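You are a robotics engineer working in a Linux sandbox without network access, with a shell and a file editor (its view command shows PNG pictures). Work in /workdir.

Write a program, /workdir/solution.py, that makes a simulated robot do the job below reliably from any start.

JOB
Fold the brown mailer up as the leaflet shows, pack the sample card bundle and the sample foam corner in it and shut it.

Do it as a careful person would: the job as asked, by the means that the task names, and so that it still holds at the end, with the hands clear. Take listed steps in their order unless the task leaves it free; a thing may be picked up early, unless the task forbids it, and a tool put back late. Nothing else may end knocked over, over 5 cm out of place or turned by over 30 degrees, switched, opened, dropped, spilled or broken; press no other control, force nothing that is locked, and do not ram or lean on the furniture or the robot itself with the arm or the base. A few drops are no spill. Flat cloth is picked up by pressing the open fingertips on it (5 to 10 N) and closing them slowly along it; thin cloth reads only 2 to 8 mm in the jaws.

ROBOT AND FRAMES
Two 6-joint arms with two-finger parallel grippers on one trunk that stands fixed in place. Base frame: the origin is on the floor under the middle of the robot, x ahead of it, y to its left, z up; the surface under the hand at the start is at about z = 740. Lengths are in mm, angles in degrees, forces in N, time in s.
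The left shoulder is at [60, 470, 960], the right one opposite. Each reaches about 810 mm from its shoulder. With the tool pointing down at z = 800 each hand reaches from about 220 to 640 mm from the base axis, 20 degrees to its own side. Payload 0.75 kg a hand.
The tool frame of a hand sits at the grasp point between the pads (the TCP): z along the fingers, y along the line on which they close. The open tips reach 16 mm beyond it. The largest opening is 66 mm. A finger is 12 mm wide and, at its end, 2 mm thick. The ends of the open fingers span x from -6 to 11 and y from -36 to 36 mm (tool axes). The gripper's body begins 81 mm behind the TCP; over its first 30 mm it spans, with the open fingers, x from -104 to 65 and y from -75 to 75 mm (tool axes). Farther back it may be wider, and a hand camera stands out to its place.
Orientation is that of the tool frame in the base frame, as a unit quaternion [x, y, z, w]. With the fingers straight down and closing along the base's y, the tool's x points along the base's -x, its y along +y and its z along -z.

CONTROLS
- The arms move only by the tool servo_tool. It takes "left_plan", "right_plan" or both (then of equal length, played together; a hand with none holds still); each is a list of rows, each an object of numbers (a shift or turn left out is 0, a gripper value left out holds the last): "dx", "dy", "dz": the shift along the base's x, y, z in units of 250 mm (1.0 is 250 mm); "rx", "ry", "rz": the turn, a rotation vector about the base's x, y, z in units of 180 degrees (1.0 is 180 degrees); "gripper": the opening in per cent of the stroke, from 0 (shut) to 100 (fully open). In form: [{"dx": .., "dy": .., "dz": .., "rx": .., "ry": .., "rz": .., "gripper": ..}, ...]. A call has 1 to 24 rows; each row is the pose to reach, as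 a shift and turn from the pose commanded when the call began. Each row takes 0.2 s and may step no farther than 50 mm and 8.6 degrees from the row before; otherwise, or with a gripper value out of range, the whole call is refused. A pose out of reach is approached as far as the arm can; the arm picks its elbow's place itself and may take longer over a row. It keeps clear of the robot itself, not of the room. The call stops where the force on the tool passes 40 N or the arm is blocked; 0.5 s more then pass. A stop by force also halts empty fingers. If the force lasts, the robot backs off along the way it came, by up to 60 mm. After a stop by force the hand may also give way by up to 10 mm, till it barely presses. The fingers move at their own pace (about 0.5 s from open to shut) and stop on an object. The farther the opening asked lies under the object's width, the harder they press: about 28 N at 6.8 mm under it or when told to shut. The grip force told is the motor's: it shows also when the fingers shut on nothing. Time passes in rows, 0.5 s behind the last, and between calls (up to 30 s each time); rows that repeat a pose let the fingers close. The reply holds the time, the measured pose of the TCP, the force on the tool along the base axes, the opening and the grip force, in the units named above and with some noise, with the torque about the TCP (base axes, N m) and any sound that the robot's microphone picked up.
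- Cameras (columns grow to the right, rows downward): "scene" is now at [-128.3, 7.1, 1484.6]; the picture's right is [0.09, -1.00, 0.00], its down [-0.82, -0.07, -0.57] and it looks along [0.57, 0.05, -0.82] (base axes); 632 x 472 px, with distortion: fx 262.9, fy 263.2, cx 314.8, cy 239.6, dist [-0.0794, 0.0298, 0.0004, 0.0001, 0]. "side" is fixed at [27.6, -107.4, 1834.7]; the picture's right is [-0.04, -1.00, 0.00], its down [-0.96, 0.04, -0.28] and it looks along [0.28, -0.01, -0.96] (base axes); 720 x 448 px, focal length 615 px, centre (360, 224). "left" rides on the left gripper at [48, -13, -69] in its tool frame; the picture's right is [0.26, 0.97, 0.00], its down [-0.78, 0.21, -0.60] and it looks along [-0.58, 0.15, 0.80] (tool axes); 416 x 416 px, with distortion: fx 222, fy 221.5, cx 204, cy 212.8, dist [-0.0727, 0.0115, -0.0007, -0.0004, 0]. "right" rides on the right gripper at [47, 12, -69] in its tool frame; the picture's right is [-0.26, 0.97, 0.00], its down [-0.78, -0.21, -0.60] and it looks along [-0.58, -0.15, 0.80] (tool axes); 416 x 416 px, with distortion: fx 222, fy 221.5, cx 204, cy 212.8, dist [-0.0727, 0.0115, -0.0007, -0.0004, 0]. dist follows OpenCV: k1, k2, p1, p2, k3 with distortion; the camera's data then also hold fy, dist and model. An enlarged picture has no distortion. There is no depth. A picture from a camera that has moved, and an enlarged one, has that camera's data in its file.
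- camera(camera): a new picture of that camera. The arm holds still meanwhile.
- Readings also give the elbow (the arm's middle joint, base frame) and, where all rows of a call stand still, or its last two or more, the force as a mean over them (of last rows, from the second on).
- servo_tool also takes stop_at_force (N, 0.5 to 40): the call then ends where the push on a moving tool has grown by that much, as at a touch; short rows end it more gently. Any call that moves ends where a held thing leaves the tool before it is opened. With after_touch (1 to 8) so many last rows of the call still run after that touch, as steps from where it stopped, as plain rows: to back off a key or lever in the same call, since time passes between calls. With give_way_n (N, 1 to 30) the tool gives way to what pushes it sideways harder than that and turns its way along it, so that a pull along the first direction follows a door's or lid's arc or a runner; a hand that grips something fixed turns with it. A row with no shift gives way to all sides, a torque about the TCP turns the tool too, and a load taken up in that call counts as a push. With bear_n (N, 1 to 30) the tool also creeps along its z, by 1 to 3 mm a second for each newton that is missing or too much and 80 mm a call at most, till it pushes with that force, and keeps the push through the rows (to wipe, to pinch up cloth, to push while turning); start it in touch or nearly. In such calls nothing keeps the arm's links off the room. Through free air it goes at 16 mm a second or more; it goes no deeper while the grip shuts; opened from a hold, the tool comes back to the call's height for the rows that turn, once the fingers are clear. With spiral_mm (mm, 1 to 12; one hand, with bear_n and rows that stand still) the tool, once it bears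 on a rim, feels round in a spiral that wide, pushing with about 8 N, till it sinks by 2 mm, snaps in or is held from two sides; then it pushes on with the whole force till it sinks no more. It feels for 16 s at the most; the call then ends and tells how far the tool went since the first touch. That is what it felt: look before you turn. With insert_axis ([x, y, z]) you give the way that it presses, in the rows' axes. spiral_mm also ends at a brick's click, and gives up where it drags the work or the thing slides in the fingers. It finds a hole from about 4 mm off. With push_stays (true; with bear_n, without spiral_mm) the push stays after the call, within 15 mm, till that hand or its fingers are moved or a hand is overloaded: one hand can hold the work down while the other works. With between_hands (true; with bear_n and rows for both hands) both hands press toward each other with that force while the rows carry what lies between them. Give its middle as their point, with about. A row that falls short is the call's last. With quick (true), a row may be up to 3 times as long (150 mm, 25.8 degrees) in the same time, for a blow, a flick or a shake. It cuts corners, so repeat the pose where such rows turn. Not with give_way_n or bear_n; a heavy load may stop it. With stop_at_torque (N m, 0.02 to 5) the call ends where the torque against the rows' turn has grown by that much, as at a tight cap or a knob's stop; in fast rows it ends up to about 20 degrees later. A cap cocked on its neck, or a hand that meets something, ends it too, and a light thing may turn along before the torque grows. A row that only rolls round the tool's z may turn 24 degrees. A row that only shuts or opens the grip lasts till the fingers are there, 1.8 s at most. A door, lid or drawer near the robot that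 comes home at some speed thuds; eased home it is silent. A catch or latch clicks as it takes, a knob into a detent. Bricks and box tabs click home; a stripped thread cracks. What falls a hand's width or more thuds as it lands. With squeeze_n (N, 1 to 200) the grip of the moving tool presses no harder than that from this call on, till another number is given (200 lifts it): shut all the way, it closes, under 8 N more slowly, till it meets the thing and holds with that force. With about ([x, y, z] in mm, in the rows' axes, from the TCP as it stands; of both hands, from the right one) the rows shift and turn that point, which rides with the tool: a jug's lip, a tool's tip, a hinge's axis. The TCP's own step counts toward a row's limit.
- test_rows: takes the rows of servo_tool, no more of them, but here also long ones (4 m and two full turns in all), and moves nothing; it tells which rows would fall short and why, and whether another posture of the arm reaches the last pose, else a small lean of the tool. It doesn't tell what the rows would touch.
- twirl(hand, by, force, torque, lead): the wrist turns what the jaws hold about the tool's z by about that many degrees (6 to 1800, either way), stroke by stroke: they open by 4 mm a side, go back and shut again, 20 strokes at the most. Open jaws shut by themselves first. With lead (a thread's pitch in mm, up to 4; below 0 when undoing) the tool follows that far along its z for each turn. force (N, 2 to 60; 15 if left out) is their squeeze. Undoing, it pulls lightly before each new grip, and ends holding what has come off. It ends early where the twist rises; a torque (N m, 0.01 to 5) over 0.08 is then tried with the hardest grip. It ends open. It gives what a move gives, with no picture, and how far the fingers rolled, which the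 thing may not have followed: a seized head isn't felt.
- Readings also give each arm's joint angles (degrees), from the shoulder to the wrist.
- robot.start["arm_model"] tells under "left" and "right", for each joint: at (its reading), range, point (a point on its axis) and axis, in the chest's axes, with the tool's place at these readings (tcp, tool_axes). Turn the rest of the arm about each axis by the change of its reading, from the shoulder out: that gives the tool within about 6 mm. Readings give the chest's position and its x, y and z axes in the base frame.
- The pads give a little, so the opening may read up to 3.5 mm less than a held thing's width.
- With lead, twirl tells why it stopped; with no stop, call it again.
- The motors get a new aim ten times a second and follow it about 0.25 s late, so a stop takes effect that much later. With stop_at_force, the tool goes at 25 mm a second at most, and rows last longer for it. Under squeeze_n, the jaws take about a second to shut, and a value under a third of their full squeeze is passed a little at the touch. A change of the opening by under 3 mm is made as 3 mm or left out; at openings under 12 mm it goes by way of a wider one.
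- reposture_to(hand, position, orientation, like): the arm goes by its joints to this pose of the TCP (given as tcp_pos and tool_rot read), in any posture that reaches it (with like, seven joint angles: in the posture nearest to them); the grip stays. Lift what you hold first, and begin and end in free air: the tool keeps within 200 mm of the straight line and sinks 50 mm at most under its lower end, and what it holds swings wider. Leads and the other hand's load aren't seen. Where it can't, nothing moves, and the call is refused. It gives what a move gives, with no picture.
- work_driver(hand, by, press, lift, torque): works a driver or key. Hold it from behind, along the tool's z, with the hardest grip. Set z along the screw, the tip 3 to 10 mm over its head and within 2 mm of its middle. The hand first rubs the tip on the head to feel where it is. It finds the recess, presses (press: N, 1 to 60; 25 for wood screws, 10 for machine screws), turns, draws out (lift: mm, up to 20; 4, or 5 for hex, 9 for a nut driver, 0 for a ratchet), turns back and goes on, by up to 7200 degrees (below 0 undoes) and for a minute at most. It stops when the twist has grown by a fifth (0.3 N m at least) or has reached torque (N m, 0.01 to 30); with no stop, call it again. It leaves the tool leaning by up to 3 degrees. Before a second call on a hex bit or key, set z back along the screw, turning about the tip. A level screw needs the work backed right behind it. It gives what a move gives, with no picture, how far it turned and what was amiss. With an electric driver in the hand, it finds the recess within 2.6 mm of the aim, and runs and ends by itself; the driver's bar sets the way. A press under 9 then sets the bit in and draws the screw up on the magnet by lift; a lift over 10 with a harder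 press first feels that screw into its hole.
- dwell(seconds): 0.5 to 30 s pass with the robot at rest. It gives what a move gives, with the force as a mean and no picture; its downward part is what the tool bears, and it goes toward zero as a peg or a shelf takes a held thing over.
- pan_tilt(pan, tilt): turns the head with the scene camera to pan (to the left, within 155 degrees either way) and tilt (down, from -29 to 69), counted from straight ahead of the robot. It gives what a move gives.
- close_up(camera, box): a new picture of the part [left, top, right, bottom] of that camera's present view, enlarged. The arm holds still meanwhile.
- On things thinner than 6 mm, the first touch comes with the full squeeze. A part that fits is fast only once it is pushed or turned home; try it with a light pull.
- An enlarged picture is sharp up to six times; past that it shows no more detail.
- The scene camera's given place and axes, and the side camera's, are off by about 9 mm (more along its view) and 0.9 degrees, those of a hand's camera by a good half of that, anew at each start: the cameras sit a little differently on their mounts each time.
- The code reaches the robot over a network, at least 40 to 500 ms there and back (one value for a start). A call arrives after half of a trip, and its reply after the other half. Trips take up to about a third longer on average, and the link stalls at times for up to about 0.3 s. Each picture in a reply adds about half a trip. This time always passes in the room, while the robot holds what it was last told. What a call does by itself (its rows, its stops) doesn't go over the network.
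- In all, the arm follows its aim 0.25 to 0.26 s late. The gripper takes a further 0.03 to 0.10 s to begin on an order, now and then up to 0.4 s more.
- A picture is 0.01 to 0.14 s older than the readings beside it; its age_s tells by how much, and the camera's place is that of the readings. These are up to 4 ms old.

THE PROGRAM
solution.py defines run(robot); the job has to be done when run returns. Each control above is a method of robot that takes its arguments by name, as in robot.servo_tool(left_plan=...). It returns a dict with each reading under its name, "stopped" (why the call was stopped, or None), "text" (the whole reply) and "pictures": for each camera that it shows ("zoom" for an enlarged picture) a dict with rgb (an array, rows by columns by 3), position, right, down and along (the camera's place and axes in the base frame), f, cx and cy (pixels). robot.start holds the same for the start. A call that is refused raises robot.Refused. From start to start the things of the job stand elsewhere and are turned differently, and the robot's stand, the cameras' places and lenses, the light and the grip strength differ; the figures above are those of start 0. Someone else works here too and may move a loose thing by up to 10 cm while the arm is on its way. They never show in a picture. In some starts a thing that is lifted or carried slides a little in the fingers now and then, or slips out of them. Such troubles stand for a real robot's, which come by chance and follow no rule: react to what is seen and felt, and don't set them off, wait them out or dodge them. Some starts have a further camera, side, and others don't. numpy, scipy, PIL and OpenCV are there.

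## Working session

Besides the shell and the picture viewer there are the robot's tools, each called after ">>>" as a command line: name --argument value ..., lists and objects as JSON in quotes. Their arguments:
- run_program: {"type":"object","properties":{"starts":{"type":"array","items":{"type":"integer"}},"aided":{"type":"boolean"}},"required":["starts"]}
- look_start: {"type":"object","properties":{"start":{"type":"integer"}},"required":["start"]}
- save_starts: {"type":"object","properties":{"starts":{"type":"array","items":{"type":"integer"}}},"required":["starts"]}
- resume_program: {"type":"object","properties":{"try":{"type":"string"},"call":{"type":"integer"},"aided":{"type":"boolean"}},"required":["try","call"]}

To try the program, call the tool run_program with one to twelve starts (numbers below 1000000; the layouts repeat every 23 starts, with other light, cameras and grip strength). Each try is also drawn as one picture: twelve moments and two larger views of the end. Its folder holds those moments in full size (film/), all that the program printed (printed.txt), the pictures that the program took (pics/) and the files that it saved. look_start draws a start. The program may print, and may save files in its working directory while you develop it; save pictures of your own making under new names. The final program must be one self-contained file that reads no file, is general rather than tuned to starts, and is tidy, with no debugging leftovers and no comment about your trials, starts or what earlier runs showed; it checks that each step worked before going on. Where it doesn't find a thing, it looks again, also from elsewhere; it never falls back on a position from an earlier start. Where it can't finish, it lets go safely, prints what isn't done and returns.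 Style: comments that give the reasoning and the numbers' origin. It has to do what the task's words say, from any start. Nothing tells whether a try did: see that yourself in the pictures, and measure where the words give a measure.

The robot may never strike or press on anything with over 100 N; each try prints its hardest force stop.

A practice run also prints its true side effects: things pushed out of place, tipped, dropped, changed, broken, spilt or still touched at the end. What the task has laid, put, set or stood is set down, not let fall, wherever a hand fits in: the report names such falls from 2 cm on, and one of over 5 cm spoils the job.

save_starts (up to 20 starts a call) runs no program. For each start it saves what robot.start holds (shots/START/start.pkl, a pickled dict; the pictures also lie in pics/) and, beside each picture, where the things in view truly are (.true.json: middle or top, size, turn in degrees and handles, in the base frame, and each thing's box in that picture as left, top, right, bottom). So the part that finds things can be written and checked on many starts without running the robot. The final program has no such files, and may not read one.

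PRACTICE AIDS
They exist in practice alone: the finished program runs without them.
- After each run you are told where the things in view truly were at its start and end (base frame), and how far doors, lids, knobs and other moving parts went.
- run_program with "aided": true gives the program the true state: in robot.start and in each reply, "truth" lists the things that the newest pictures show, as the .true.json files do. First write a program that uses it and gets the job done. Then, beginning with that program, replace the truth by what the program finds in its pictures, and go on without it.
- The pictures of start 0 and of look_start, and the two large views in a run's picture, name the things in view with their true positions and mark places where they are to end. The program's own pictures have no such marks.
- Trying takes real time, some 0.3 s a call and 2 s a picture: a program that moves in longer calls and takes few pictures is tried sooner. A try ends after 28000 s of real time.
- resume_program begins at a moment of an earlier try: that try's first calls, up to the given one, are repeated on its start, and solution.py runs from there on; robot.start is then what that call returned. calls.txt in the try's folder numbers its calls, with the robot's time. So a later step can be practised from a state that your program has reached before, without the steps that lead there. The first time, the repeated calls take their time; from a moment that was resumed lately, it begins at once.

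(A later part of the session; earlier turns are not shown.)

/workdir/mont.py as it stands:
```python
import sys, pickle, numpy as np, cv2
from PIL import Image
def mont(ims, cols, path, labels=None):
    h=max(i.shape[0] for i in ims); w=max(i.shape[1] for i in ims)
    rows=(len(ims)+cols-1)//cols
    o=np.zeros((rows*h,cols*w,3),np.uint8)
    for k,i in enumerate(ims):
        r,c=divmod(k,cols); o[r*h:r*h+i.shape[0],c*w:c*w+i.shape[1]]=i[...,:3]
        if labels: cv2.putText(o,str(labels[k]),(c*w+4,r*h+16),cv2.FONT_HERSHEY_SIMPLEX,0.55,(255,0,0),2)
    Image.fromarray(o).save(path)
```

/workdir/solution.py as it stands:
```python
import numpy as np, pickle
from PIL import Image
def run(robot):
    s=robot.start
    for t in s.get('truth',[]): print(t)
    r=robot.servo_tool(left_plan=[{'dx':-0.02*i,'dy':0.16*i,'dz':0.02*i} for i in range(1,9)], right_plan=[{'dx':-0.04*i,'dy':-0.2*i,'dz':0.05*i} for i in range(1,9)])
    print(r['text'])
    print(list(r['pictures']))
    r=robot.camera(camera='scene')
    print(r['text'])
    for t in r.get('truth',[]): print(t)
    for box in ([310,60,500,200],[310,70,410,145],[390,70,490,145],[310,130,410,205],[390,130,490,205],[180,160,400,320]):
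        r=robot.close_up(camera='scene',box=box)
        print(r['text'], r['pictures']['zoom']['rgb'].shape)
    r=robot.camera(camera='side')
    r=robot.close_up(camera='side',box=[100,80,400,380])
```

```bash
cd /workdir; sed -i "s/'dy':-0.2\*i/'dy':-0.17*i/; s/for t in s.get('truth',\[\]): print(t)/pass/; s/for t in r.get('truth',\[\]): print(t)/pickle.dump(r,open('r.pkl','wb'))/" solution.py
python3 -c "
from mont import *
ims=[];lab=[]
import json
for s in range(12,23):
    d=pickle.load(open(f'shots/{s}/start.pkl','rb'))
    ims.append(d['pictures']['scene']['rgb'][60:400,80:580]);lab.append(s)
    print(s,list(d['pictures']),d['left_tcp_pos'],d['right_tcp_pos'],d['head pan, tilt'], d['pictures']['scene']['position'],d['pictures']['scene']['f'])
mont(ims,3,'v/a.png',lab)
for s in range(23):
    T={}
    for c in ['scene','side','left','right']:
        for t in json.load(open(f'shots/{s}/pics/000_{c}.true.json'))['things']: T[t['name']]=t
    print(s,[(t['name'][-6:],t.get('centre',t.get('top'))[:2],t['yaw']) for n,t in sorted(T.items()) if 'size' in t and 'inside' not in n], T['brown mailer']['size'], T['brown mailer']['foot_top_z'])
"

```

```text
12 ['scene', 'right', 'left', 'side'] [364.0, 292.6, 1067.7] [349.6, -35.8, 992.3] [23.0, 51.6] [-130.2   32.7 1489.9] 277.5
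13 ['scene', 'right', 'left', 'side'] [343.4, 82.9, 1002.9] [354.2, -220.8, 1004.2] [-6.8, 51.7] [-124.3   -9.9 1489.8] 340.3
14 ['scene', 'right', 'left', 'side'] [352.4, 22.8, 1014.3] [296.6, -328.7, 1058.4] [-16.6, 56.5] [-132.7  -22.2 1483.1] 269.6
15 ['scene', 'right', 'left', 'side'] [345.9, 69.7, 1001.4] [451.2, -347.8, 967.7] [4.0, 48.7] [-120.5    6.  1494.4] 294.7
16 ['scene', 'right', 'left', 'side'] [330.6, 127.3, 1047.3] [374.3, -183.4, 977.4] [-15.1, 53.7] [-128.9  -21.1 1486.9] 287.5
17 ['scene', 'right', 'left', 'side'] [420.7, 391.7, 986.7] [351.4, -17.0, 991.3] [0.0, 68.8] [-146.4   -0.  1468.3] 346.7
18 ['scene', 'right', 'left', 'side'] [420.1, 761.9, 1012.5] [325.3, -137.6, 996.0] [-4.1, 49.3] [-121.2   -6.2 1493.4] 269.5
19 ['scene', 'right', 'left', 'side'] [353.1, 3.0, 985.6] [412.4, -373.4, 1049.0] [-15.6, 61.6] [-138.7  -19.1 1476.5] 349.1
20 ['scene', 'right', 'left', 'side'] [403.9, 330.7, 974.7] [348.7, -41.8, 996.6] [8.6, 65.6] [-142.6    9.6 1471.7] 303.2
21 ['scene', 'right', 'left', 'side'] [338.1, 102.7, 1035.6] [356.8, -271.2, 1032.7] [-2.7, 64.0] [-139.6   -3.1 1473.6] 307.8
22 ['scene', 'right', 'left', 'side'] [351.2, 24.2, 1008.0] [373.5, -335.7, 1015.4] [-9.8, 51.6] [-124.8  -14.3 1490. ] 324.6
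0 [('mailer', [289.0, -76.0], -112.0), ('bundle', [326.0, 258.0], 141.0), ('corner', [416.0, -374.0], 79.0)] [186.0, 113.0, 3.0] [740.0, 743.0]
1 [('mailer', [302.0, 64.0], -97.0), ('bundle', [355.0, 382.0], 32.0), ('corner', [315.0, -273.0], 108.0)] [186.0, 113.0, 3.0] [740.0, 743.0]
2 [('mailer', [254.0, -22.0], -71.0), ('eaflet', [581.0, -322.0], -94.0), ('bundle', [280.0, 314.0], 172.0), ('corner', [371.0, -319.0], 179.0)] [186.0, 113.0, 3.0] [740.0, 743.0]
3 [('mailer', [372.0, 7.0], -53.0), ('bundle', [593.0, 298.0], -44.0), ('corner', [356.0, -371.0], -116.0)] [186.0, 113.0, 3.0] [740.0, 743.0]
4 [('mailer', [354.0, 116.0], -79.0), ('bundle', [606.0, 333.0], -4.0), ('corner', [311.0, -274.0], -94.0)] [186.0, 113.0, 3.0] [740.0, 743.0]
5 [('mailer', [347.0, -48.0], -77.0), ('bundle', [448.0, 329.0], -13.0), ('corner', [416.0, -348.0], -65.0)] [186.0, 113.0, 3.0] [740.0, 743.0]
6 [('mailer', [331.0, 21.0], -57.0), ('bundle', [296.0, 357.0], -144.0), ('corner', [429.0, -278.0], -140.0)] [186.0, 113.0, 3.0] [740.0, 743.0]
7 [('mailer', [323.0, 23.0], -92.0), ('bundle', [466.0, 232.0], 36.0), ('corner', [463.0, -242.0], -61.0)] [186.0, 113.0, 3.0] [740.0, 743.0]
8 [('mailer', [319.0, -35.0], -72.0), ('bundle', [301.0, 400.0], -92.0), ('corner', [372.0, -326.0], -100.0)] [186.0, 113.0, 3.0] [740.0, 743.0]
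9 [('mailer', [311.0, -40.0], -162.0), ('eaflet', [296.0, -602.0], -135.0), ('bundle', [613.0, 189.0], 93.0), ('corner', [239.0, -383.0], 166.0)] [186.0, 113.0, 3.0] [740.0, 743.0]
10 [('mailer', [312.0, -55.0], -58.0), ('bundle', [401.0, 231.0], -147.0), ('corner', [317.0, -408.0], -80.0)] [186.0, 113.0, 3.0] [740.0, 743.0]
11 [('mailer', [231.0, -14.0], -101.0), ('bundle', [314.0, 298.0], 176.0), ('corner', [380.0, -276.0], 168.0)] [186.0, 113.0, 3.0] [740.0, 743.0]
12 [('mailer', [387.0, 130.0], -88.0), ('bundle', [391.0, 453.0], 55.0), ('corner', [531.0, -172.0], 33.0)] [186.0, 113.0, 3.0] [740.0, 743.0]
13 [('mailer', [253.0, -77.0], -82.0), ('bundle', [281.0, 252.0], 71.0), ('corner', [360.0, -388.0], -158.0)] [186.0, 113.0, 3.0] [740.0, 743.0]
14 [('mailer', [353.0, -128.0], -121.0), ('bundle', [412.0, 150.0], -54.0), ('corner', [412.0, -426.0], 9.0)] [186.0, 113.0, 3.0] [740.0, 743.0]
15 [('mailer', [328.0, -53.0], -111.0), ('eaflet', [722.0, -416.0], -92.0), ('bundle', [323.0, 226.0], -2.0), ('corner', [343.0, -340.0], 90.0)] [186.0, 113.0, 3.0] [740.0, 743.0]
16 [('mailer', [325.0, -21.0], -80.0), ('bundle', [371.0, 244.0], -78.0), ('corner', [410.0, -340.0], -62.0)] [186.0, 113.0, 3.0] [740.0, 743.0]
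17 [('mailer', [248.0, 89.0], -111.0), ('bundle', [371.0, 436.0], 152.0), ('corner', [351.0, -303.0], -146.0)] [186.0, 113.0, 3.0] [740.0, 743.0]
18 [('mailer', [326.0, -28.0], -123.0), ('bundle', [570.0, 274.0], -39.0), ('corner', [451.0, -327.0], -56.0)] [186.0, 113.0, 3.0] [740.0, 743.0]
19 [('mailer', [312.0, -130.0], -77.0), ('bundle', [450.0, 192.0], -41.0), ('corner', [393.0, -464.0], -72.0)] [186.0, 113.0, 3.0] [740.0, 743.0]
20 [('mailer', [302.0, 71.0], -92.0), ('bundle', [419.0, 401.0], -49.0), ('corner', [455.0, -176.0], 13.0)] [186.0, 113.0, 3.0] [740.0, 743.0]
21 [('mailer', [279.0, -58.0], -113.0), ('bundle', [534.0, 138.0], -76.0), ('corner', [305.0, -322.0], -94.0)] [186.0, 113.0, 3.0] [740.0, 743.0]
22 [('mailer', [274.0, -75.0], -64.0), ('eaflet', [601.0, -377.0], -88.0), ('bundle', [377.0, 243.0], 7.0), ('corner', [283.0, -391.0], -101.0)] [186.0, 113.0, 3.0] [740.0, 743.0]
```

>>> run_program --starts '[4]' --aided true

```text
start 4: the program ran to its end; ended at 4 s after 10 calls; force stops 0; side effects: none; picture: runs/004_start4/film.png
truly, at the start (base frame, mm): brown mailer middle [354.0, 116.0, 741.0], turned -79.0 degrees; sample card bundle middle [606.0, 333.0, 748.0], turned -4.0 degrees; brown mailer inside top [358.0, 117.0, 743.0], turned -79.0 degrees; sample foam corner middle [311.0, -274.0, 748.0], turned -94.0 degrees; brown mailer right front ear middle [290.0, -13.0, 741.0], turned to -0.0 degrees (shut 90.0, open 0.0); brown mailer right wall top middle [384.0, -41.0, 741.0], turned to 0.0 degrees (shut 90.0, open 0.0); brown mailer right outer wall middle [377.0, -7.0, 741.0], turned to -0.0 degrees (shut 90.0, open 0.0); brown mailer right inner wall middle [390.0, -75.0, 741.0], turned to 0.0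 degrees (shut 90.0, open 0.0); brown mailer front wall middle [268.0, 100.0, 741.0], turned to 0.0 degrees (shut 90.0, open 0.0); brown mailer right back ear middle [460.0, 19.0, 741.0], turned to 0.0 degrees (shut 90.0, open 0.0); brown mailer left back ear middle [418.0, 245.0, 741.0], turned to 0.0 degrees (shut 90.0, open 0.0); brown mailer left outer wall middle [331.0, 239.0, 741.0], turned to -0.0 degrees (shut 90.0, open 0.0); brown mailer left wall top middle [324.0, 273.0, 741.0], turned to 0.0 degrees (shut 90.0, open 0.0); brown mailer left inner wall middle [318.0, 307.0, 741.0], turned to 0.0 degrees (shut 90.0, open 0.0); brown mailer left lid wing middle [506.0, 252.0, 741.0], turned to 0.0 degrees (shut 90.0, open 0.0); brown mailer back wall middle [441.0, 132.0, 741.0], turned to -0.0 degrees (shut 90.0, open 0.0)
truly, at the end (base frame, mm): brown mailer middle [354.0, 116.0, 741.0], turned -79.0 degrees; sample card bundle middle [606.0, 333.0, 748.0], turned -4.0 degrees; brown mailer inside top [358.0, 117.0, 743.0], turned -79.0 degrees; sample foam corner middle [311.0, -274.0, 748.0], turned -94.0 degrees; brown mailer left inner wall middle [318.0, 307.0, 741.0], turned to 0.0 degrees (shut 90.0, open 0.0); brown mailer left wall top middle [324.0, 273.0, 741.0], turned to 0.0 degrees (shut 90.0, open 0.0)
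truly, parts that move: brown mailer right front ear turns from 90 (shut) to 0 (open) degrees: -0 at the start, -0 to -0 on the way, -0 at the end; brown mailer right wall top turns from 90 (shut) to 0 (open) degrees: 0 at the start, 0 to 0 on the way, 0 at the end; brown mailer right outer wall turns from 90 (shut) to 0 (open) degrees: -0 at the start, -0 to -0 on the way, -0 at the end; brown mailer right inner wall turns from 90 (shut) to 0 (open) degrees: 0 at the start, 0 to 0 on the way, 0 at the end; brown mailer front wall turns from 90 (shut) to 0 (open) degrees: 0 at the start, 0 to 0 on the way, 0 at the end; brown mailer right back ear turns from 90 (shut) to 0 (open) degrees: 0 at the start, 0 to 0 on the way, 0 at the end; brown mailer left back ear turns from 90 (shut) to 0 (open) degrees: 0 at the start, 0 to 0 on the way, 0 at the end; brown mailer left outer wall turns from 90 (shut) to 0 (open) degrees: -0 at the start, -0 to -0 on the way, -0 at the end
time: 2.2
left_tcp_pos: [353.1, 580.5, 1066.1]
left_tool_rot: [0.0, 1.0, -0.003, -0.011]
left_force: [-1.7, -0.8, -0.7]
left_wrist_torque: [0.02, 0.0, 0.06]
left_gripper_width: 66.0
left_grip_force: 0.0
left_joint angles: [-20.6, -8.0, 0.0, 97.9, -0.2, 91.3, -20.6]
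left_elbow: [76.0, 476.0, 1265.2]
right_tcp_pos: [206.4, -388.3, 1049.5]
right_tool_rot: [-0.004, 1.0, 0.0, -0.002]
right_force: [0.3, -0.3, 1.4]
right_wrist_torque: [-0.01, -0.04, -0.01]
right_gripper_width: 66.0
right_grip_force: 0.1
right_joint angles: [29.1, -36.7, 0.0, 124.2, 0.1, 92.7, 28.6]
right_elbow: [-54.9, -534.1, 1236.0]
left joints allow a turn about the tool's z of: [150.0, -190.0]
right joints allow a turn about the tool's z of: [140.0, -200.0]
chest position: [-0.1, -0.1, 960.2]
chest axes: [[1.0, 0.0, 0.0], [0.0, 1.0, 0.0], [0.0, 0.0, 1.0]]
head pan, tilt: [3.5, 54.3]
[]
taken
3.21 times; it has an f, cx and cy of its own (472, 632, 3)
6.02 times; it has an f, cx and cy of its own (472, 632, 3)
5.90 times; it has an f, cx and cy of its own (472, 632, 3)
6.19 times; it has an f, cx and cy of its own (472, 632, 3)
6.06 times; it has an f, cx and cy of its own (472, 632, 3)
2.84 times; it has an f, cx and cy of its own (472, 632, 3)
```

View /workdir/v/a.png

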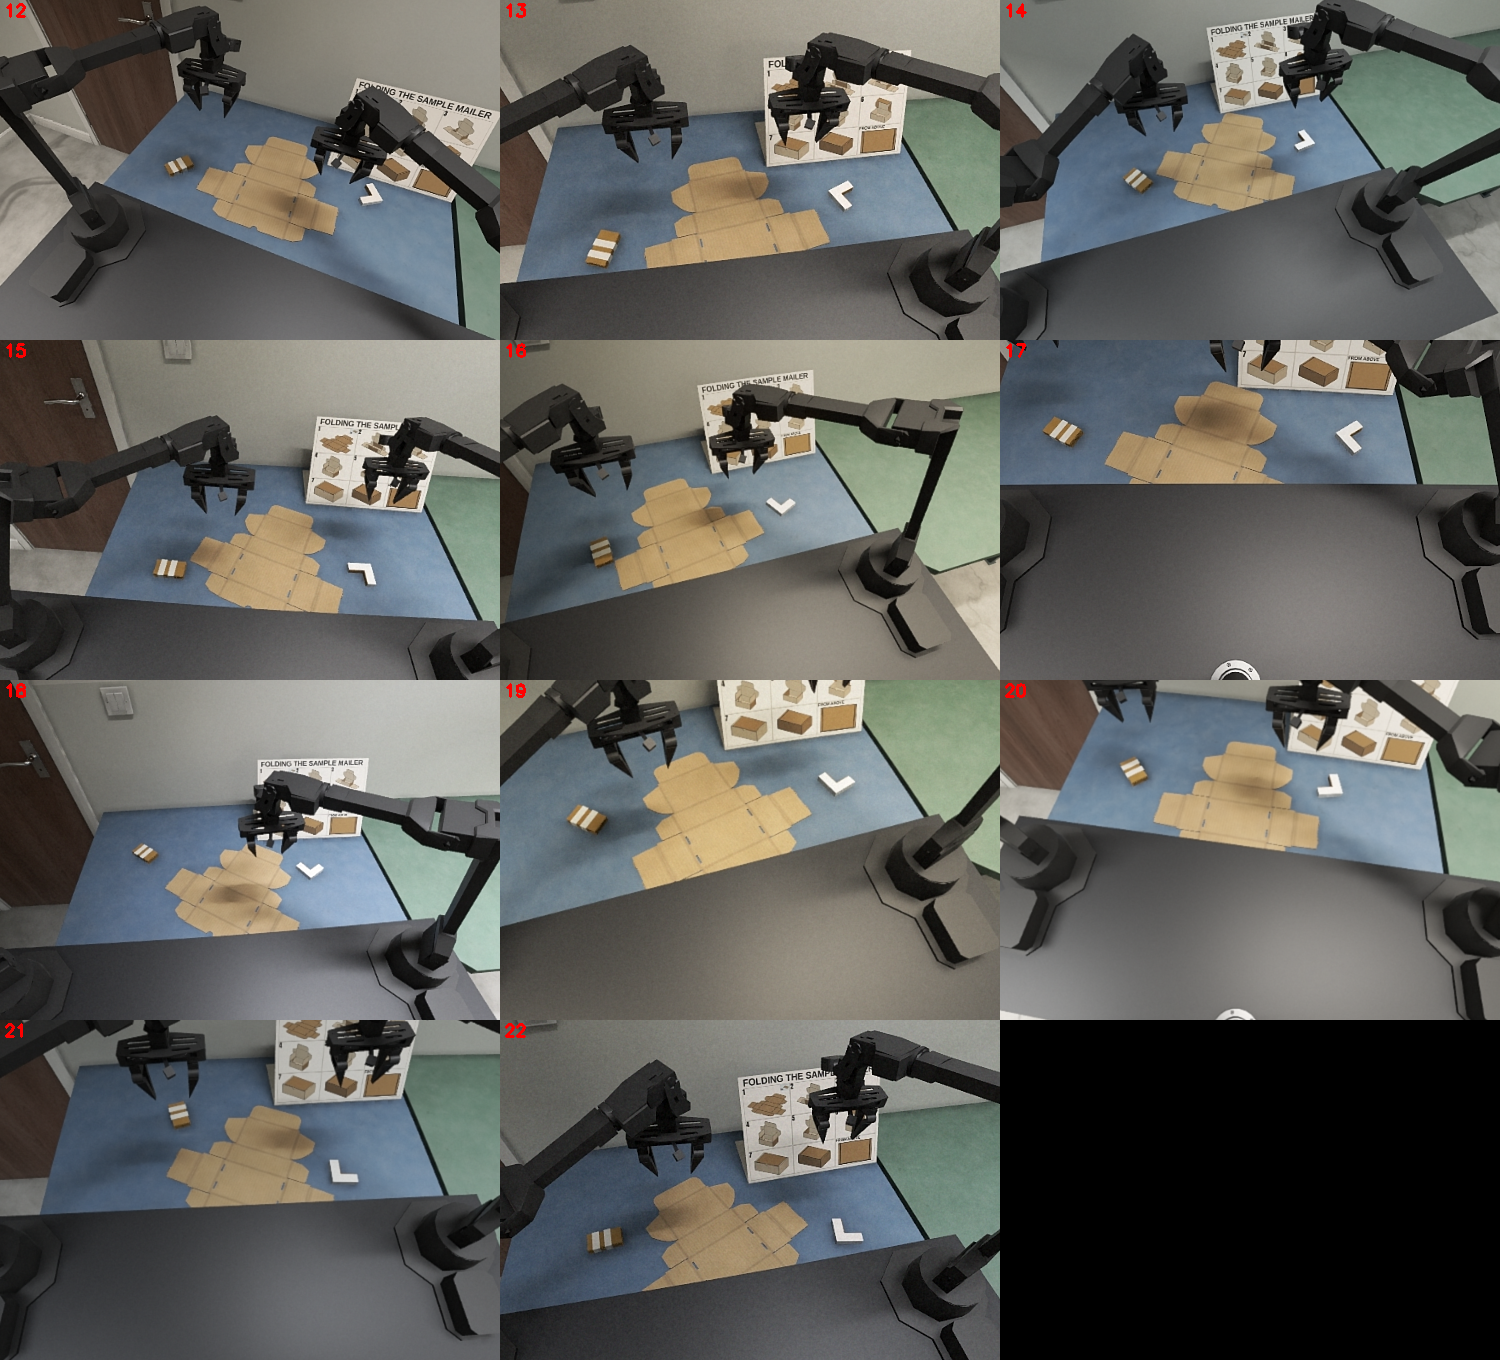

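```bash
cd /workdir; ls runs/004_start4 runs/004_start4/*; cat runs/004_start4/calls.txt; python3 -c "
from mont import *
import glob
f=sorted(glob.glob('runs/004_start4/pics/*zoom*.png'))
mont([np.array(Image.open(x)) for x in f[1:5]],2,'v/a.png')
mont([np.array(Image.open(x)) for x in [f[0],f[5],f[6]]],2,'v/b.png')
"
```

```text
runs/004_start4/calls.txt
runs/004_start4/film.png
runs/004_start4/printed.txt
runs/004_start4/r.pkl
runs/004_start4/solution.py

runs/004_start4:
calls.txt
film
film.png
pics
printed.txt
r.pkl
solution.py

runs/004_start4/film:
00_0s.png
01_0s.png
02_0s.png
03_2s.png
04_2s.png
05_2s.png
06_2s.png
07_2s.png
08_2s.png
09_4s.png
10_4s.png
11_4s.png

runs/004_start4/pics:
000_left.json
000_left.png
000_right.json
000_right.png
000_scene.json
000_scene.png
000_side.json
000_side.png
002_scene.json
002_scene.png
003_zoom.json
003_zoom.png
004_zoom.json
004_zoom.png
005_zoom.json
005_zoom.png
006_zoom.json
006_zoom.png
007_zoom.json
007_zoom.png
008_zoom.json
008_zoom.png
009_side.json
009_side.png
010_zoom.json
010_zoom.png
1 2.2 s servo_tool
2 2.3 s camera
3 2.4 s close_up
4 2.6 s close_up
5 2.8 s close_up
6 2.9 s close_up
7 3.0 s close_up
8 3.2 s close_up
9 3.4 s camera
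10 3.5 s close_up
```

View /workdir/v/a.png

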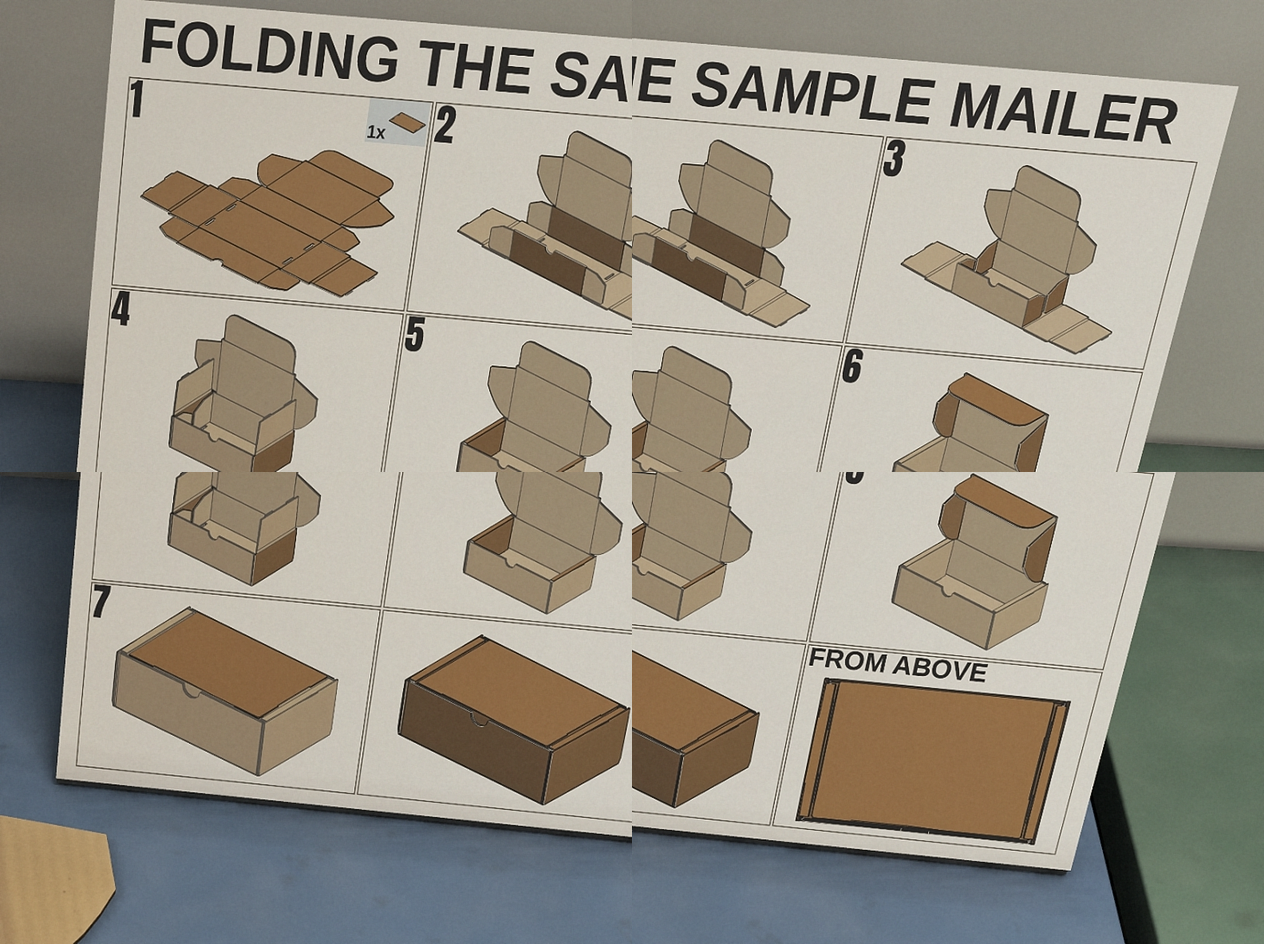

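View /workdir/v/b.png

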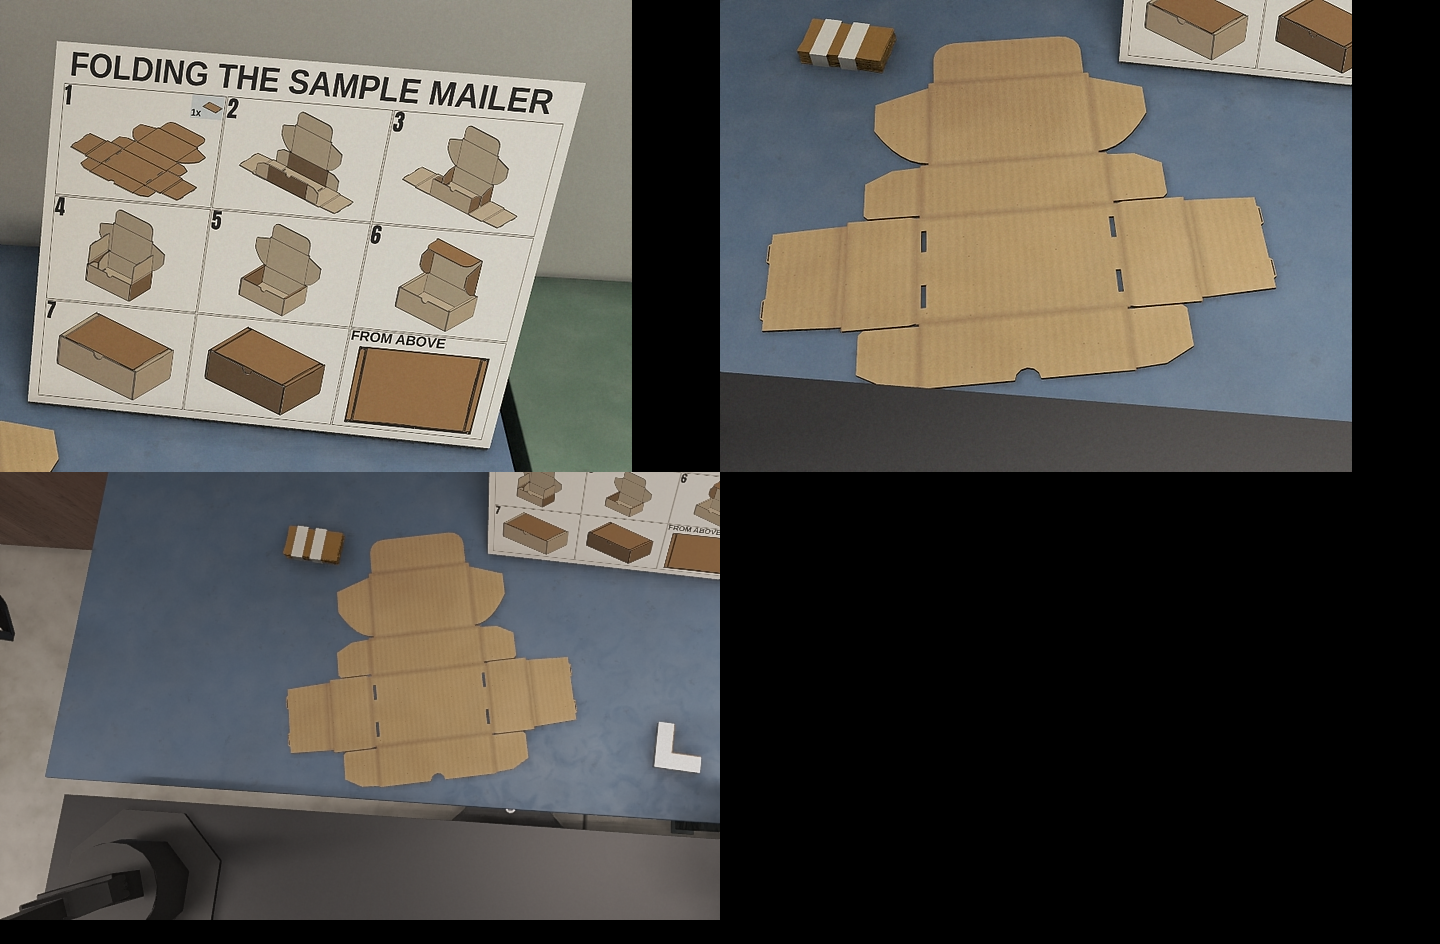

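View /workdir/runs/004_start4/film.png

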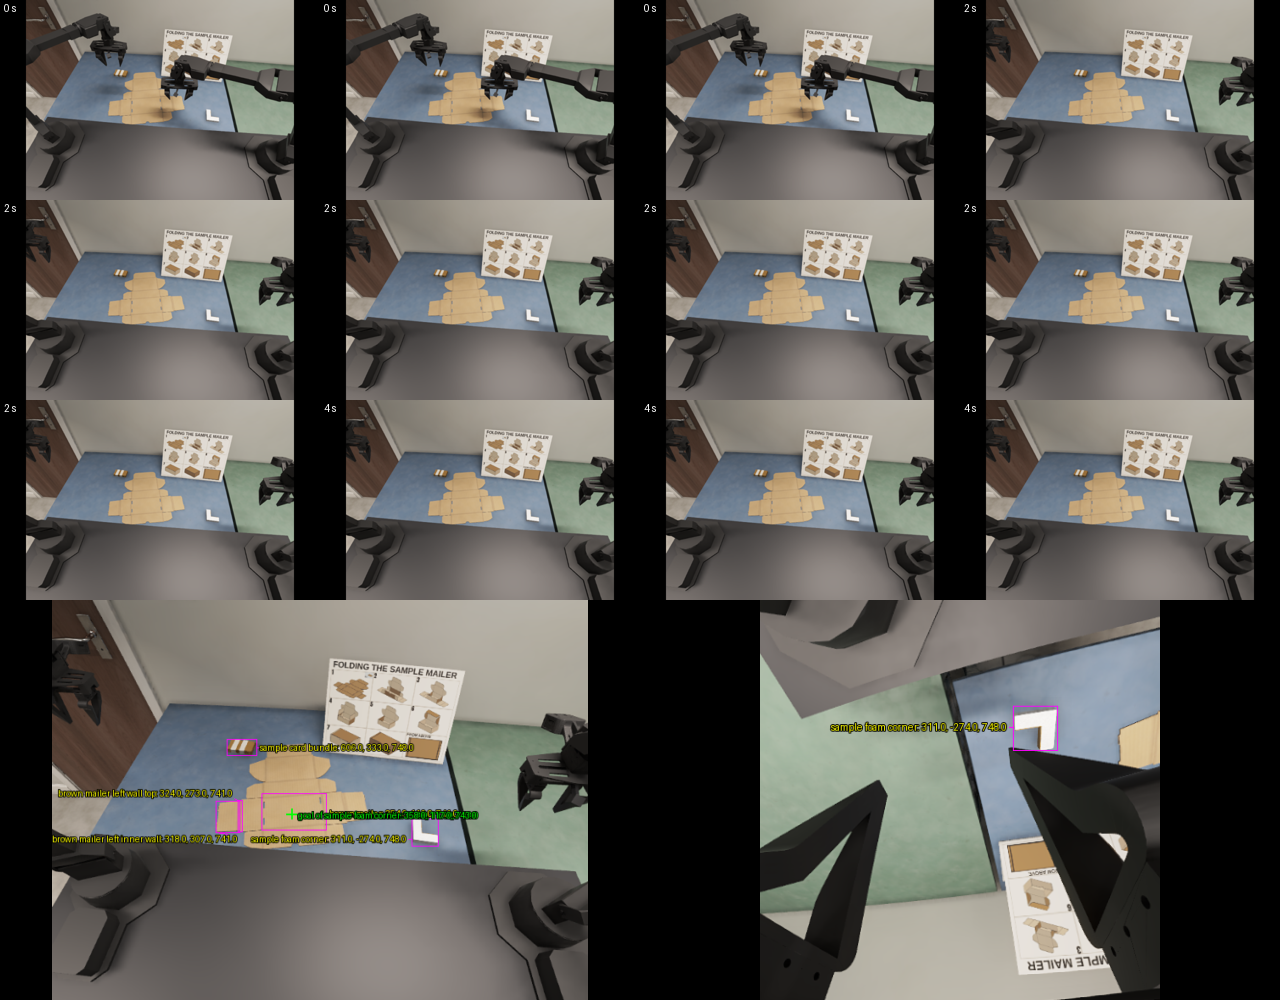

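```bash
cd /workdir; python3 -c "
import json,numpy as np,glob
from collections import defaultdict
D=defaultdict(list)
for s in range(23):
    T={}
    for c in ['scene','side','left','right']:
        for t in json.load(open(f'shots/{s}/pics/000_{c}.true.json'))['things']: T[t['name']]=t
    m=T['brown mailer']; a=np.radians(m['yaw']); c=np.array(m['centre'])
    R=np.array([[np.cos(a),-np.sin(a),0],[np.sin(a),np.cos(a),0],[0,0,1]])
    for n,t in T.items():
        if 'pivot' in t:
            D[n].append(np.r_[(np.array(t['centre'])-c)@R,(np.array(t['pivot'])-c)@R,np.array(t['axis'])@R,(np.array(t['handles'][0])-c)@R if 'handles' in t else [0,0,0]])
        elif 'top' in t: D[n].append(np.r_[(np.array(t['top'])-c)@R])
np.set_printoptions(precision=1,suppress=True,linewidth=200)
for n,v in sorted(D.items()): print(n[13:].ljust(20),len(v),np.mean(v,0), np.std(v,0).max().round(1))
"; cat runs/004_start4/pics/008_zoom.json
```

```text
back wall            22 [ 0.2 88.2  0.   0.2 56.6  0.   1.  -0.   0.   0.   0.   0. ] 0.7
front wall           13 [ -0.1 -87.6   0.   -0.1 -56.6   0.   -1.    0.    0.    0.    0.    0. ] 0.5
inside               23 [-0.   3.9  2. ] 0.4
left back ear        19 [-114.7   86.8    0.   -89.8   88.8    0.     0.     1.     0.  -134.2   82.8    0. ] 0.8
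left front ear       11 [-115.   -86.4    0.   -90.1  -88.7    0.     0.     1.     0.  -134.5  -82.5    0. ] 0.8
left inner wall      19 [-194.1    0.3    0.  -163.     0.4    0.     0.     1.     0.  -217.4    0.3    0. ] 1.2
left lid wing        13 [-105.   174.8    0.   -81.6  172.6    0.     0.     1.     0.  -127.9  186.2    0. ] 1.0
left outer wall      20 [-125.     0.3    0.   -93.2    0.3    0.     0.     1.     0.     0.     0.     0. ] 0.7
left wall top        21 [-159.8    0.2    0.  -156.3    0.2    0.     0.     1.     0.     0.     0.     0. ] 1.0
lid                  12 [  0.3 174.4   0.    0.2 119.5   0.    1.   -0.    0.    0.    0.    0. ] 1.1
right back ear       18 [115.1  86.5   0.   90.   88.6   0.   -0.   -1.    0.  134.7  82.6   0. ] 0.8
right front ear      12 [114.8 -86.7   0.   89.7 -88.9   0.   -0.   -1.    0.  134.3 -82.9   0. ] 0.9
right inner wall     19 [194.2  -0.4   0.  163.2  -0.2   0.   -0.   -1.    0.  217.4  -0.5   0. ] 1.2
right lid wing       18 [105.6 174.7   0.   82.3 172.7   0.   -0.   -1.    0.  128.3 185.9   0. ] 1.2
right outer wall     20 [125.   -0.1   0.   93.3  -0.2   0.   -0.   -1.    0.    0.    0.    0. ] 0.8
right wall top       21 [159.9  -0.3   0.  156.4  -0.3   0.   -0.   -1.    0.    0.    0.    0. ] 1.0
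tuck flap            5 [  0.8 257.    0.    0.6 228.9   0.    1.   -0.    0.    0.7 276.9   0. ] 1.7
{"position": [-126.9, 4.8, 1486.0], "right": [0.0602, -0.9982, 0.0], "down": [-0.8111, -0.0489, -0.5829], "along": [0.5818, 0.0351, -0.8126], "f": 981.9, "cx": 388.2, "cy": 235.1, "age_s": 0.041}
```

```bash
cd /workdir; mkdir -p dev; cat > dev/base.py <<'E'
import numpy as np, pickle, cv2
from scipy.spatial.transform import Rotation as Rot
np.set_printoptions(precision=1,suppress=True,linewidth=200)
H=('left','right')
def unit(v):
    v=np.asarray(v,float); return v/np.linalg.norm(v)
def frame(z,y):
    z=unit(z); y=np.asarray(y,float); y=unit(y-z*(y@z)); return np.c_[np.cross(y,z),y,z]
def rot(ax,deg): return Rot.from_rotvec(unit(ax)*np.radians(deg)).as_matrix()
DOWN=frame([0,0,-1],[0,1,0])
class Bot:
    def __init__(s,robot):
        s.r=robot; s.last=robot.start; s.log=[]
        s.cmd={h:s.pose(h) for h in H}
    def pose(s,h):
        return np.array(s.last[h+'_tcp_pos'],float),Rot.from_quat(s.last[h+'_tool_rot']).as_matrix()
    def force(s,h): return np.array(s.last[h+'_force'])
    def play(s,paths,**kw):
        n=max(len(p) for p in paths.values())
        for i in range(0,n,24):
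            plans={}; end={}
            for h,path in paths.items():
                path=list(path)+[path[-1]]*(n-len(path))
                p0,R0=s.cmd[h]; rows=[]
                for p,R,g in path[i:i+24]:
                    d=(p-p0)/250; w=Rot.from_matrix(R@R0.T).as_rotvec()/np.pi
                    row=dict(zip(('dx','dy','dz','rx','ry','rz'),map(float,np.r_[d,w])))
                    if g is not None: row['gripper']=float(np.clip(g/66*100,0,100))
                    rows.append(row)
                plans[h+'_plan']=rows; end[h]=(p,R)
            off={h:s.cmd[h][0]-s.pose(h)[0] for h in paths}
            s.last=s.r.servo_tool(**plans,**kw)
            if s.last['stopped']:
                for h in paths: s.cmd[h]=(s.pose(h)[0]+off[h],s.pose(h)[1])
                print('STOP',s.last['stopped'])
                return False
            s.cmd.update(end)
        return True
    def path(s,h,ways,step=40,turn=7):
        p0,R0=s.cmd[h]; out=[]
        for w in ways:
            p,R,g=(list(w)+[None,None])[:3]
            p=p0 if p is None else np.asarray(p,float); R=R0 if R is None else R
            v=Rot.from_matrix(R@R0.T).as_rotvec()
            n=int(max(1,np.ceil(np.linalg.norm(p-p0)/step),np.ceil(np.degrees(np.linalg.norm(v))/turn)))
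            for i in range(1,n+1): out.append((p0+(p-p0)*i/n,Rot.from_rotvec(v*i/n).as_matrix()@R0,g))
            p0,R0=p,R
        return out
    def go(s,left=None,right=None,step=40,turn=7,**kw):
        return s.play({h:s.path(h,w,step,turn) for h,w in (('left',left),('right',right)) if w},**kw)
    def cam(s,c):
        r=s.r.camera(camera=c); s.truth=r.get('truth'); pic=r['pictures'][c]; pic['truth']=s.truth; pic['state']={k:v for k,v in s.last.items() if k not in('pictures','text','truth','arm_model')}; s.log.append((c,pic)); return pic
    def zoom(s,P,rad,c='scene',ref=None):
        ref=ref or s.r.start['pictures'][c]
        u=project(ref,np.array([P],float))[0]; d=(np.array(P)-ref['position'])@ref['along']; w=ref['f']*rad/d
        hh,ww=ref['rgb'].shape[:2]; wx=w*ww/hh
        x=np.clip(u[0],wx,ww-wx); y=np.clip(u[1],w,hh-w)
        r=s.r.close_up(camera=c,box=[int(x-wx),int(y-w),int(x+wx),int(y+w)]); pic=r['pictures']['zoom']; s.truth=r.get('truth'); pic['truth']=s.truth
        pic['state']={k:v for k,v in s.last.items() if k not in('pictures','text','truth','arm_model')}; s.log.append((c+'_zoom',pic)); return pic
    def save(s): pickle.dump(s.log,open('log.pkl','wb'))
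def project(pic,P):
    d=np.asarray(P,float)-pic['position']; z=d@pic['along']; x=d@pic['right']/z; y=d@pic['down']/z
    if 'dist' in pic:
        k1,k2,p1,p2,k3=pic['dist']; r2=x*x+y*y; g=1+k1*r2+k2*r2*r2+k3*r2**3
        x,y=x*g+2*p1*x*y+p2*(r2+2*x*x), y*g+p1*(r2+2*y*y)+2*p2*x*y
    return np.stack([pic['cx']+pic['f']*x,pic['cy']+pic.get('fy',pic['f'])*y],-1)
def mailer_frame(truth):
    T={t['name']:t for t in truth}
    m=T['brown mailer']; return np.array([m['centre'][0],m['centre'][1],740.]),rot([0,0,1],m['yaw'])
def angles(truth):
    return ' '.join('%s=%.0f'%(''.join(w[0] for w in t['name'][13:].split()),t['now']) for t in sorted(truth,key=lambda t:t['name']) if 'now' in t)+' '+str([(t['centre'],t['yaw'],t['tilt']) for t in truth if t['name']=='brown mailer'])
E
cat > solution.py <<'E'
import sys; sys.path.insert(0,'/workdir/dev')
from base import *
def run(robot):
    b=Bot(robot)
    b.go(left=[([330,250,1050],DOWN)],right=[([250,-450,1050],DOWN)])
    b.zoom([380,130,740],260)
    # gripper portraits
    c=robot.start['pictures']['scene']['position']
    P=np.array([280,-20,1080.]); v=unit(P-c); z=np.array([0,-1.,0]); z=unit(z-v*(z@v))
    for g,roll in ((66,0),(0,0),(0,90),(30,180),(66,90)):
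        R=frame(z,np.cross(v,z)); R=rot(z,roll-0)@R
        b.go(left=[(P,R,g),(P,R,g),(P,R,g)])
        print(b.pose('left')[0]-P, np.degrees(Rot.from_matrix(b.pose('left')[1]@R.T).as_rotvec()), b.last['left_joint angles'],b.last['left_gripper_width'])
        b.zoom(P-z*60,110)
        if roll in(0,90) and g==0: b.zoom(P-z*20,50); b.cam('left')
    b.go(left=[([330,250,1050],DOWN,66)])
    for p in ([330,130,1000],[430,130,900],[330,250,850]):
        b.go(left=[(p,DOWN)]); b.cam('left'); print(b.pose('left')[0]-p,b.force('left'))
    b.save()
E
```

```text
(no output)
```

>>> run_program --starts '[12]' --aided true

```text
start 12: the program ran to its end; ended at 36 s after 23 calls; force stops 0; side effects: none; picture: runs/005_start12/film.png
truly, at the start (base frame, mm): brown mailer middle [387.0, 130.0, 741.0], turned -88.0 degrees; sample card bundle middle [391.0, 453.0, 748.0], turned 55.0 degrees; brown mailer inside top [391.0, 130.0, 743.0], turned -88.0 degrees; sample foam corner middle [531.0, -172.0, 748.0], turned 33.0 degrees; brown mailer right wall top middle [391.0, -30.0, 741.0], turned to 0.0 degrees (shut 90.0, open 0.0); brown mailer right inner wall middle [392.0, -64.0, 741.0], turned to 0.0 degrees (shut 90.0, open 0.0); brown mailer right outer wall middle [391.0, 5.0, 741.0], turned to -0.0 degrees (shut 90.0, open 0.0); brown mailer right front ear middle [304.0, 13.0, 741.0], turned to -0.0 degrees (shut 90.0, open 0.0); brown mailer right back ear middle [477.0, 18.0, 741.0], turned to 0.0 degrees (shut 90.0, open 0.0); brown mailer front wall middle [300.0, 128.0, 741.0], turned to 0.0 degrees (shut 90.0, open 0.0); brown mailer back wall middle [475.0, 132.0, 741.0], turned to -0.0 degrees (shut 90.0, open 0.0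); brown mailer left wall top middle [383.0, 290.0, 741.0], turned to 0.0 degrees (shut 90.0, open 0.0); brown mailer left outer wall middle [384.0, 255.0, 741.0], turned to -0.0 degrees (shut 90.0, open 0.0); brown mailer left inner wall middle [382.0, 324.0, 741.0], turned to 0.0 degrees (shut 90.0, open 0.0); brown mailer left front ear middle [298.0, 243.0, 741.0], turned to -0.0 degrees (shut 90.0, open 0.0); brown mailer right lid wing middle [565.0, 30.0, 741.0], turned to 0.0 degrees (shut 90.0, open 0.0)
truly, at the end (base frame, mm): brown mailer middle [387.0, 130.0, 741.0], turned -88.0 degrees; sample card bundle middle [391.0, 453.0, 748.0], turned 55.0 degrees; brown mailer inside top [391.0, 130.0, 743.0], turned -88.0 degrees; sample foam corner middle [531.0, -172.0, 748.0], turned 33.0 degrees; brown mailer left front ear middle [298.0, 243.0, 741.0], turned to -0.0 degrees (shut 90.0, open 0.0); brown mailer left outer wall middle [384.0, 255.0, 741.0], turned to -0.0 degrees (shut 90.0, open 0.0); brown mailer left wall top middle [383.0, 290.0, 741.0], turned to 0.0 degrees (shut 90.0, open 0.0); brown mailer left inner wall middle [382.0, 324.0, 741.0], turned to 0.0 degrees (shut 90.0, open 0.0); brown mailer front wall middle [300.0, 128.0, 741.0], turned to 0.0 degrees (shut 90.0, open 0.0); brown mailer left back ear middle [471.0, 247.0, 741.0], turned to 0.0 degrees (shut 90.0, open 0.0); brown mailer back wall middle [475.0, 132.0, 741.0], turned to -0.0 degrees (shut 90.0, open 0.0); brown mailer left lid wing middle [559.0, 240.0, 741.0], turned to 0.0 degrees (shut 90.0, open 0.0); brown mailer right front ear middle [304.0, 13.0, 741.0], turned to -0.0 degrees (shut 90.0, open 0.0); brown mailer right outer wall middle [391.0, 5.0,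 741.0], turned to -0.0 degrees (shut 90.0, open 0.0); brown mailer lid middle [562.0, 135.0, 741.0], turned to -0.0 degrees (shut 90.0, open 0.0); brown mailer right back ear middle [477.0, 18.0, 741.0], turned to 0.0 degrees (shut 90.0, open 0.0)
truly, parts that move: brown mailer right wall top turns from 90 (shut) to 0 (open) degrees: 0 at the start, 0 to 0 on the way, 0 at the end; brown mailer right inner wall turns from 90 (shut) to 0 (open) degrees: 0 at the start, 0 to 0 on the way, 0 at the end; brown mailer right outer wall turns from 90 (shut) to 0 (open) degrees: -0 at the start, -0 to -0 on the way, -0 at the end; brown mailer right front ear turns from 90 (shut) to 0 (open) degrees: -0 at the start, -0 to -0 on the way, -0 at the end; brown mailer right back ear turns from 90 (shut) to 0 (open) degrees: 0 at the start, 0 to 0 on the way, 0 at the end; brown mailer front wall turns from 90 (shut) to 0 (open) degrees: 0 at the start, 0 to 0 on the way, 0 at the end; brown mailer back wall turns from 90 (shut) to 0 (open) degrees: -0 at the start, -0 to -0 on the way, -0 at the end; brown mailer left wall top turns from 90 (shut) to 0 (open) degrees: 0 at the start, 0 to 0 on the way, 0 at the end
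[3.3 0.9 0.6] [1.  0.5 1.1] [51.3, 12.5, 0.0, 111.7, 124.9, 53.4, -1.9] 66.1
[ 2.7  0.7 -0.3] [1.  0.6 1.5] [51.6, 12.5, 0.0, 112.0, 125.8, 53.3, -2.6] 0.0
[-0.8 -0.2 -2.1] [-0.2  0.6  0.3] [51.6, 13.3, 0.0, 112.1, 126.1, 55.4, -93.2] 0.0
[-2.3 -0.9 -5.4] [ 1.8  6.6 -1.8] [51.1, 13.7, 0.0, 111.0, 122.6, 55.5, -174.6] 30.0
[ 3.7  0.3 -2.8] [0.  5.5 0.2] [51.1, 13.7, 0.0, 111.7, 126.0, 55.6, -88.3] 66.1
[-0.5  6.2 -4. ] [-0.5  2.1 -1.1]
[-3.5  4.4 -0.5] [-1.7  1.5 -0.4]
[-1.3 -1.4 -0.4] [ 0.1 -1.7 -0.2]
```

```bash
cd /workdir; cat > dev/show.py <<'E'
import sys,glob,pickle,numpy as np,cv2
sys.path.insert(0,'/workdir')
from mont import *
def last(): return sorted(glob.glob('/workdir/runs/*'),key=lambda p:int(p.split('/')[-1].split('_')[0]))[-1]
def rundir(a): return last() if a=='-' else glob.glob('/workdir/runs/%03d_*'%int(a))[0]
if __name__=='__main__':
    d=rundir(sys.argv[1]); L=pickle.load(open(d+'/log.pkl','rb'))
    cols=int(sys.argv[2]); sc=float(sys.argv[3]); idx=eval(sys.argv[4]) if len(sys.argv)>4 else range(len(L))
    idx=[i for i in idx if i<len(L)]
    ims=[cv2.resize(L[i][1]['rgb'],None,fx=sc,fy=sc,interpolation=cv2.INTER_AREA) for i in idx]
    mont(ims,cols,'/workdir/v/a.png',[f"{i} {L[i][1].get('tag','')}" for i in idx]); print(d,len(L))
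E
python3 dev/show.py - 3 0.8 "[1,2,3,5,6,8,9,4,10]"
```

```text
/workdir/runs/005_start12 13
```

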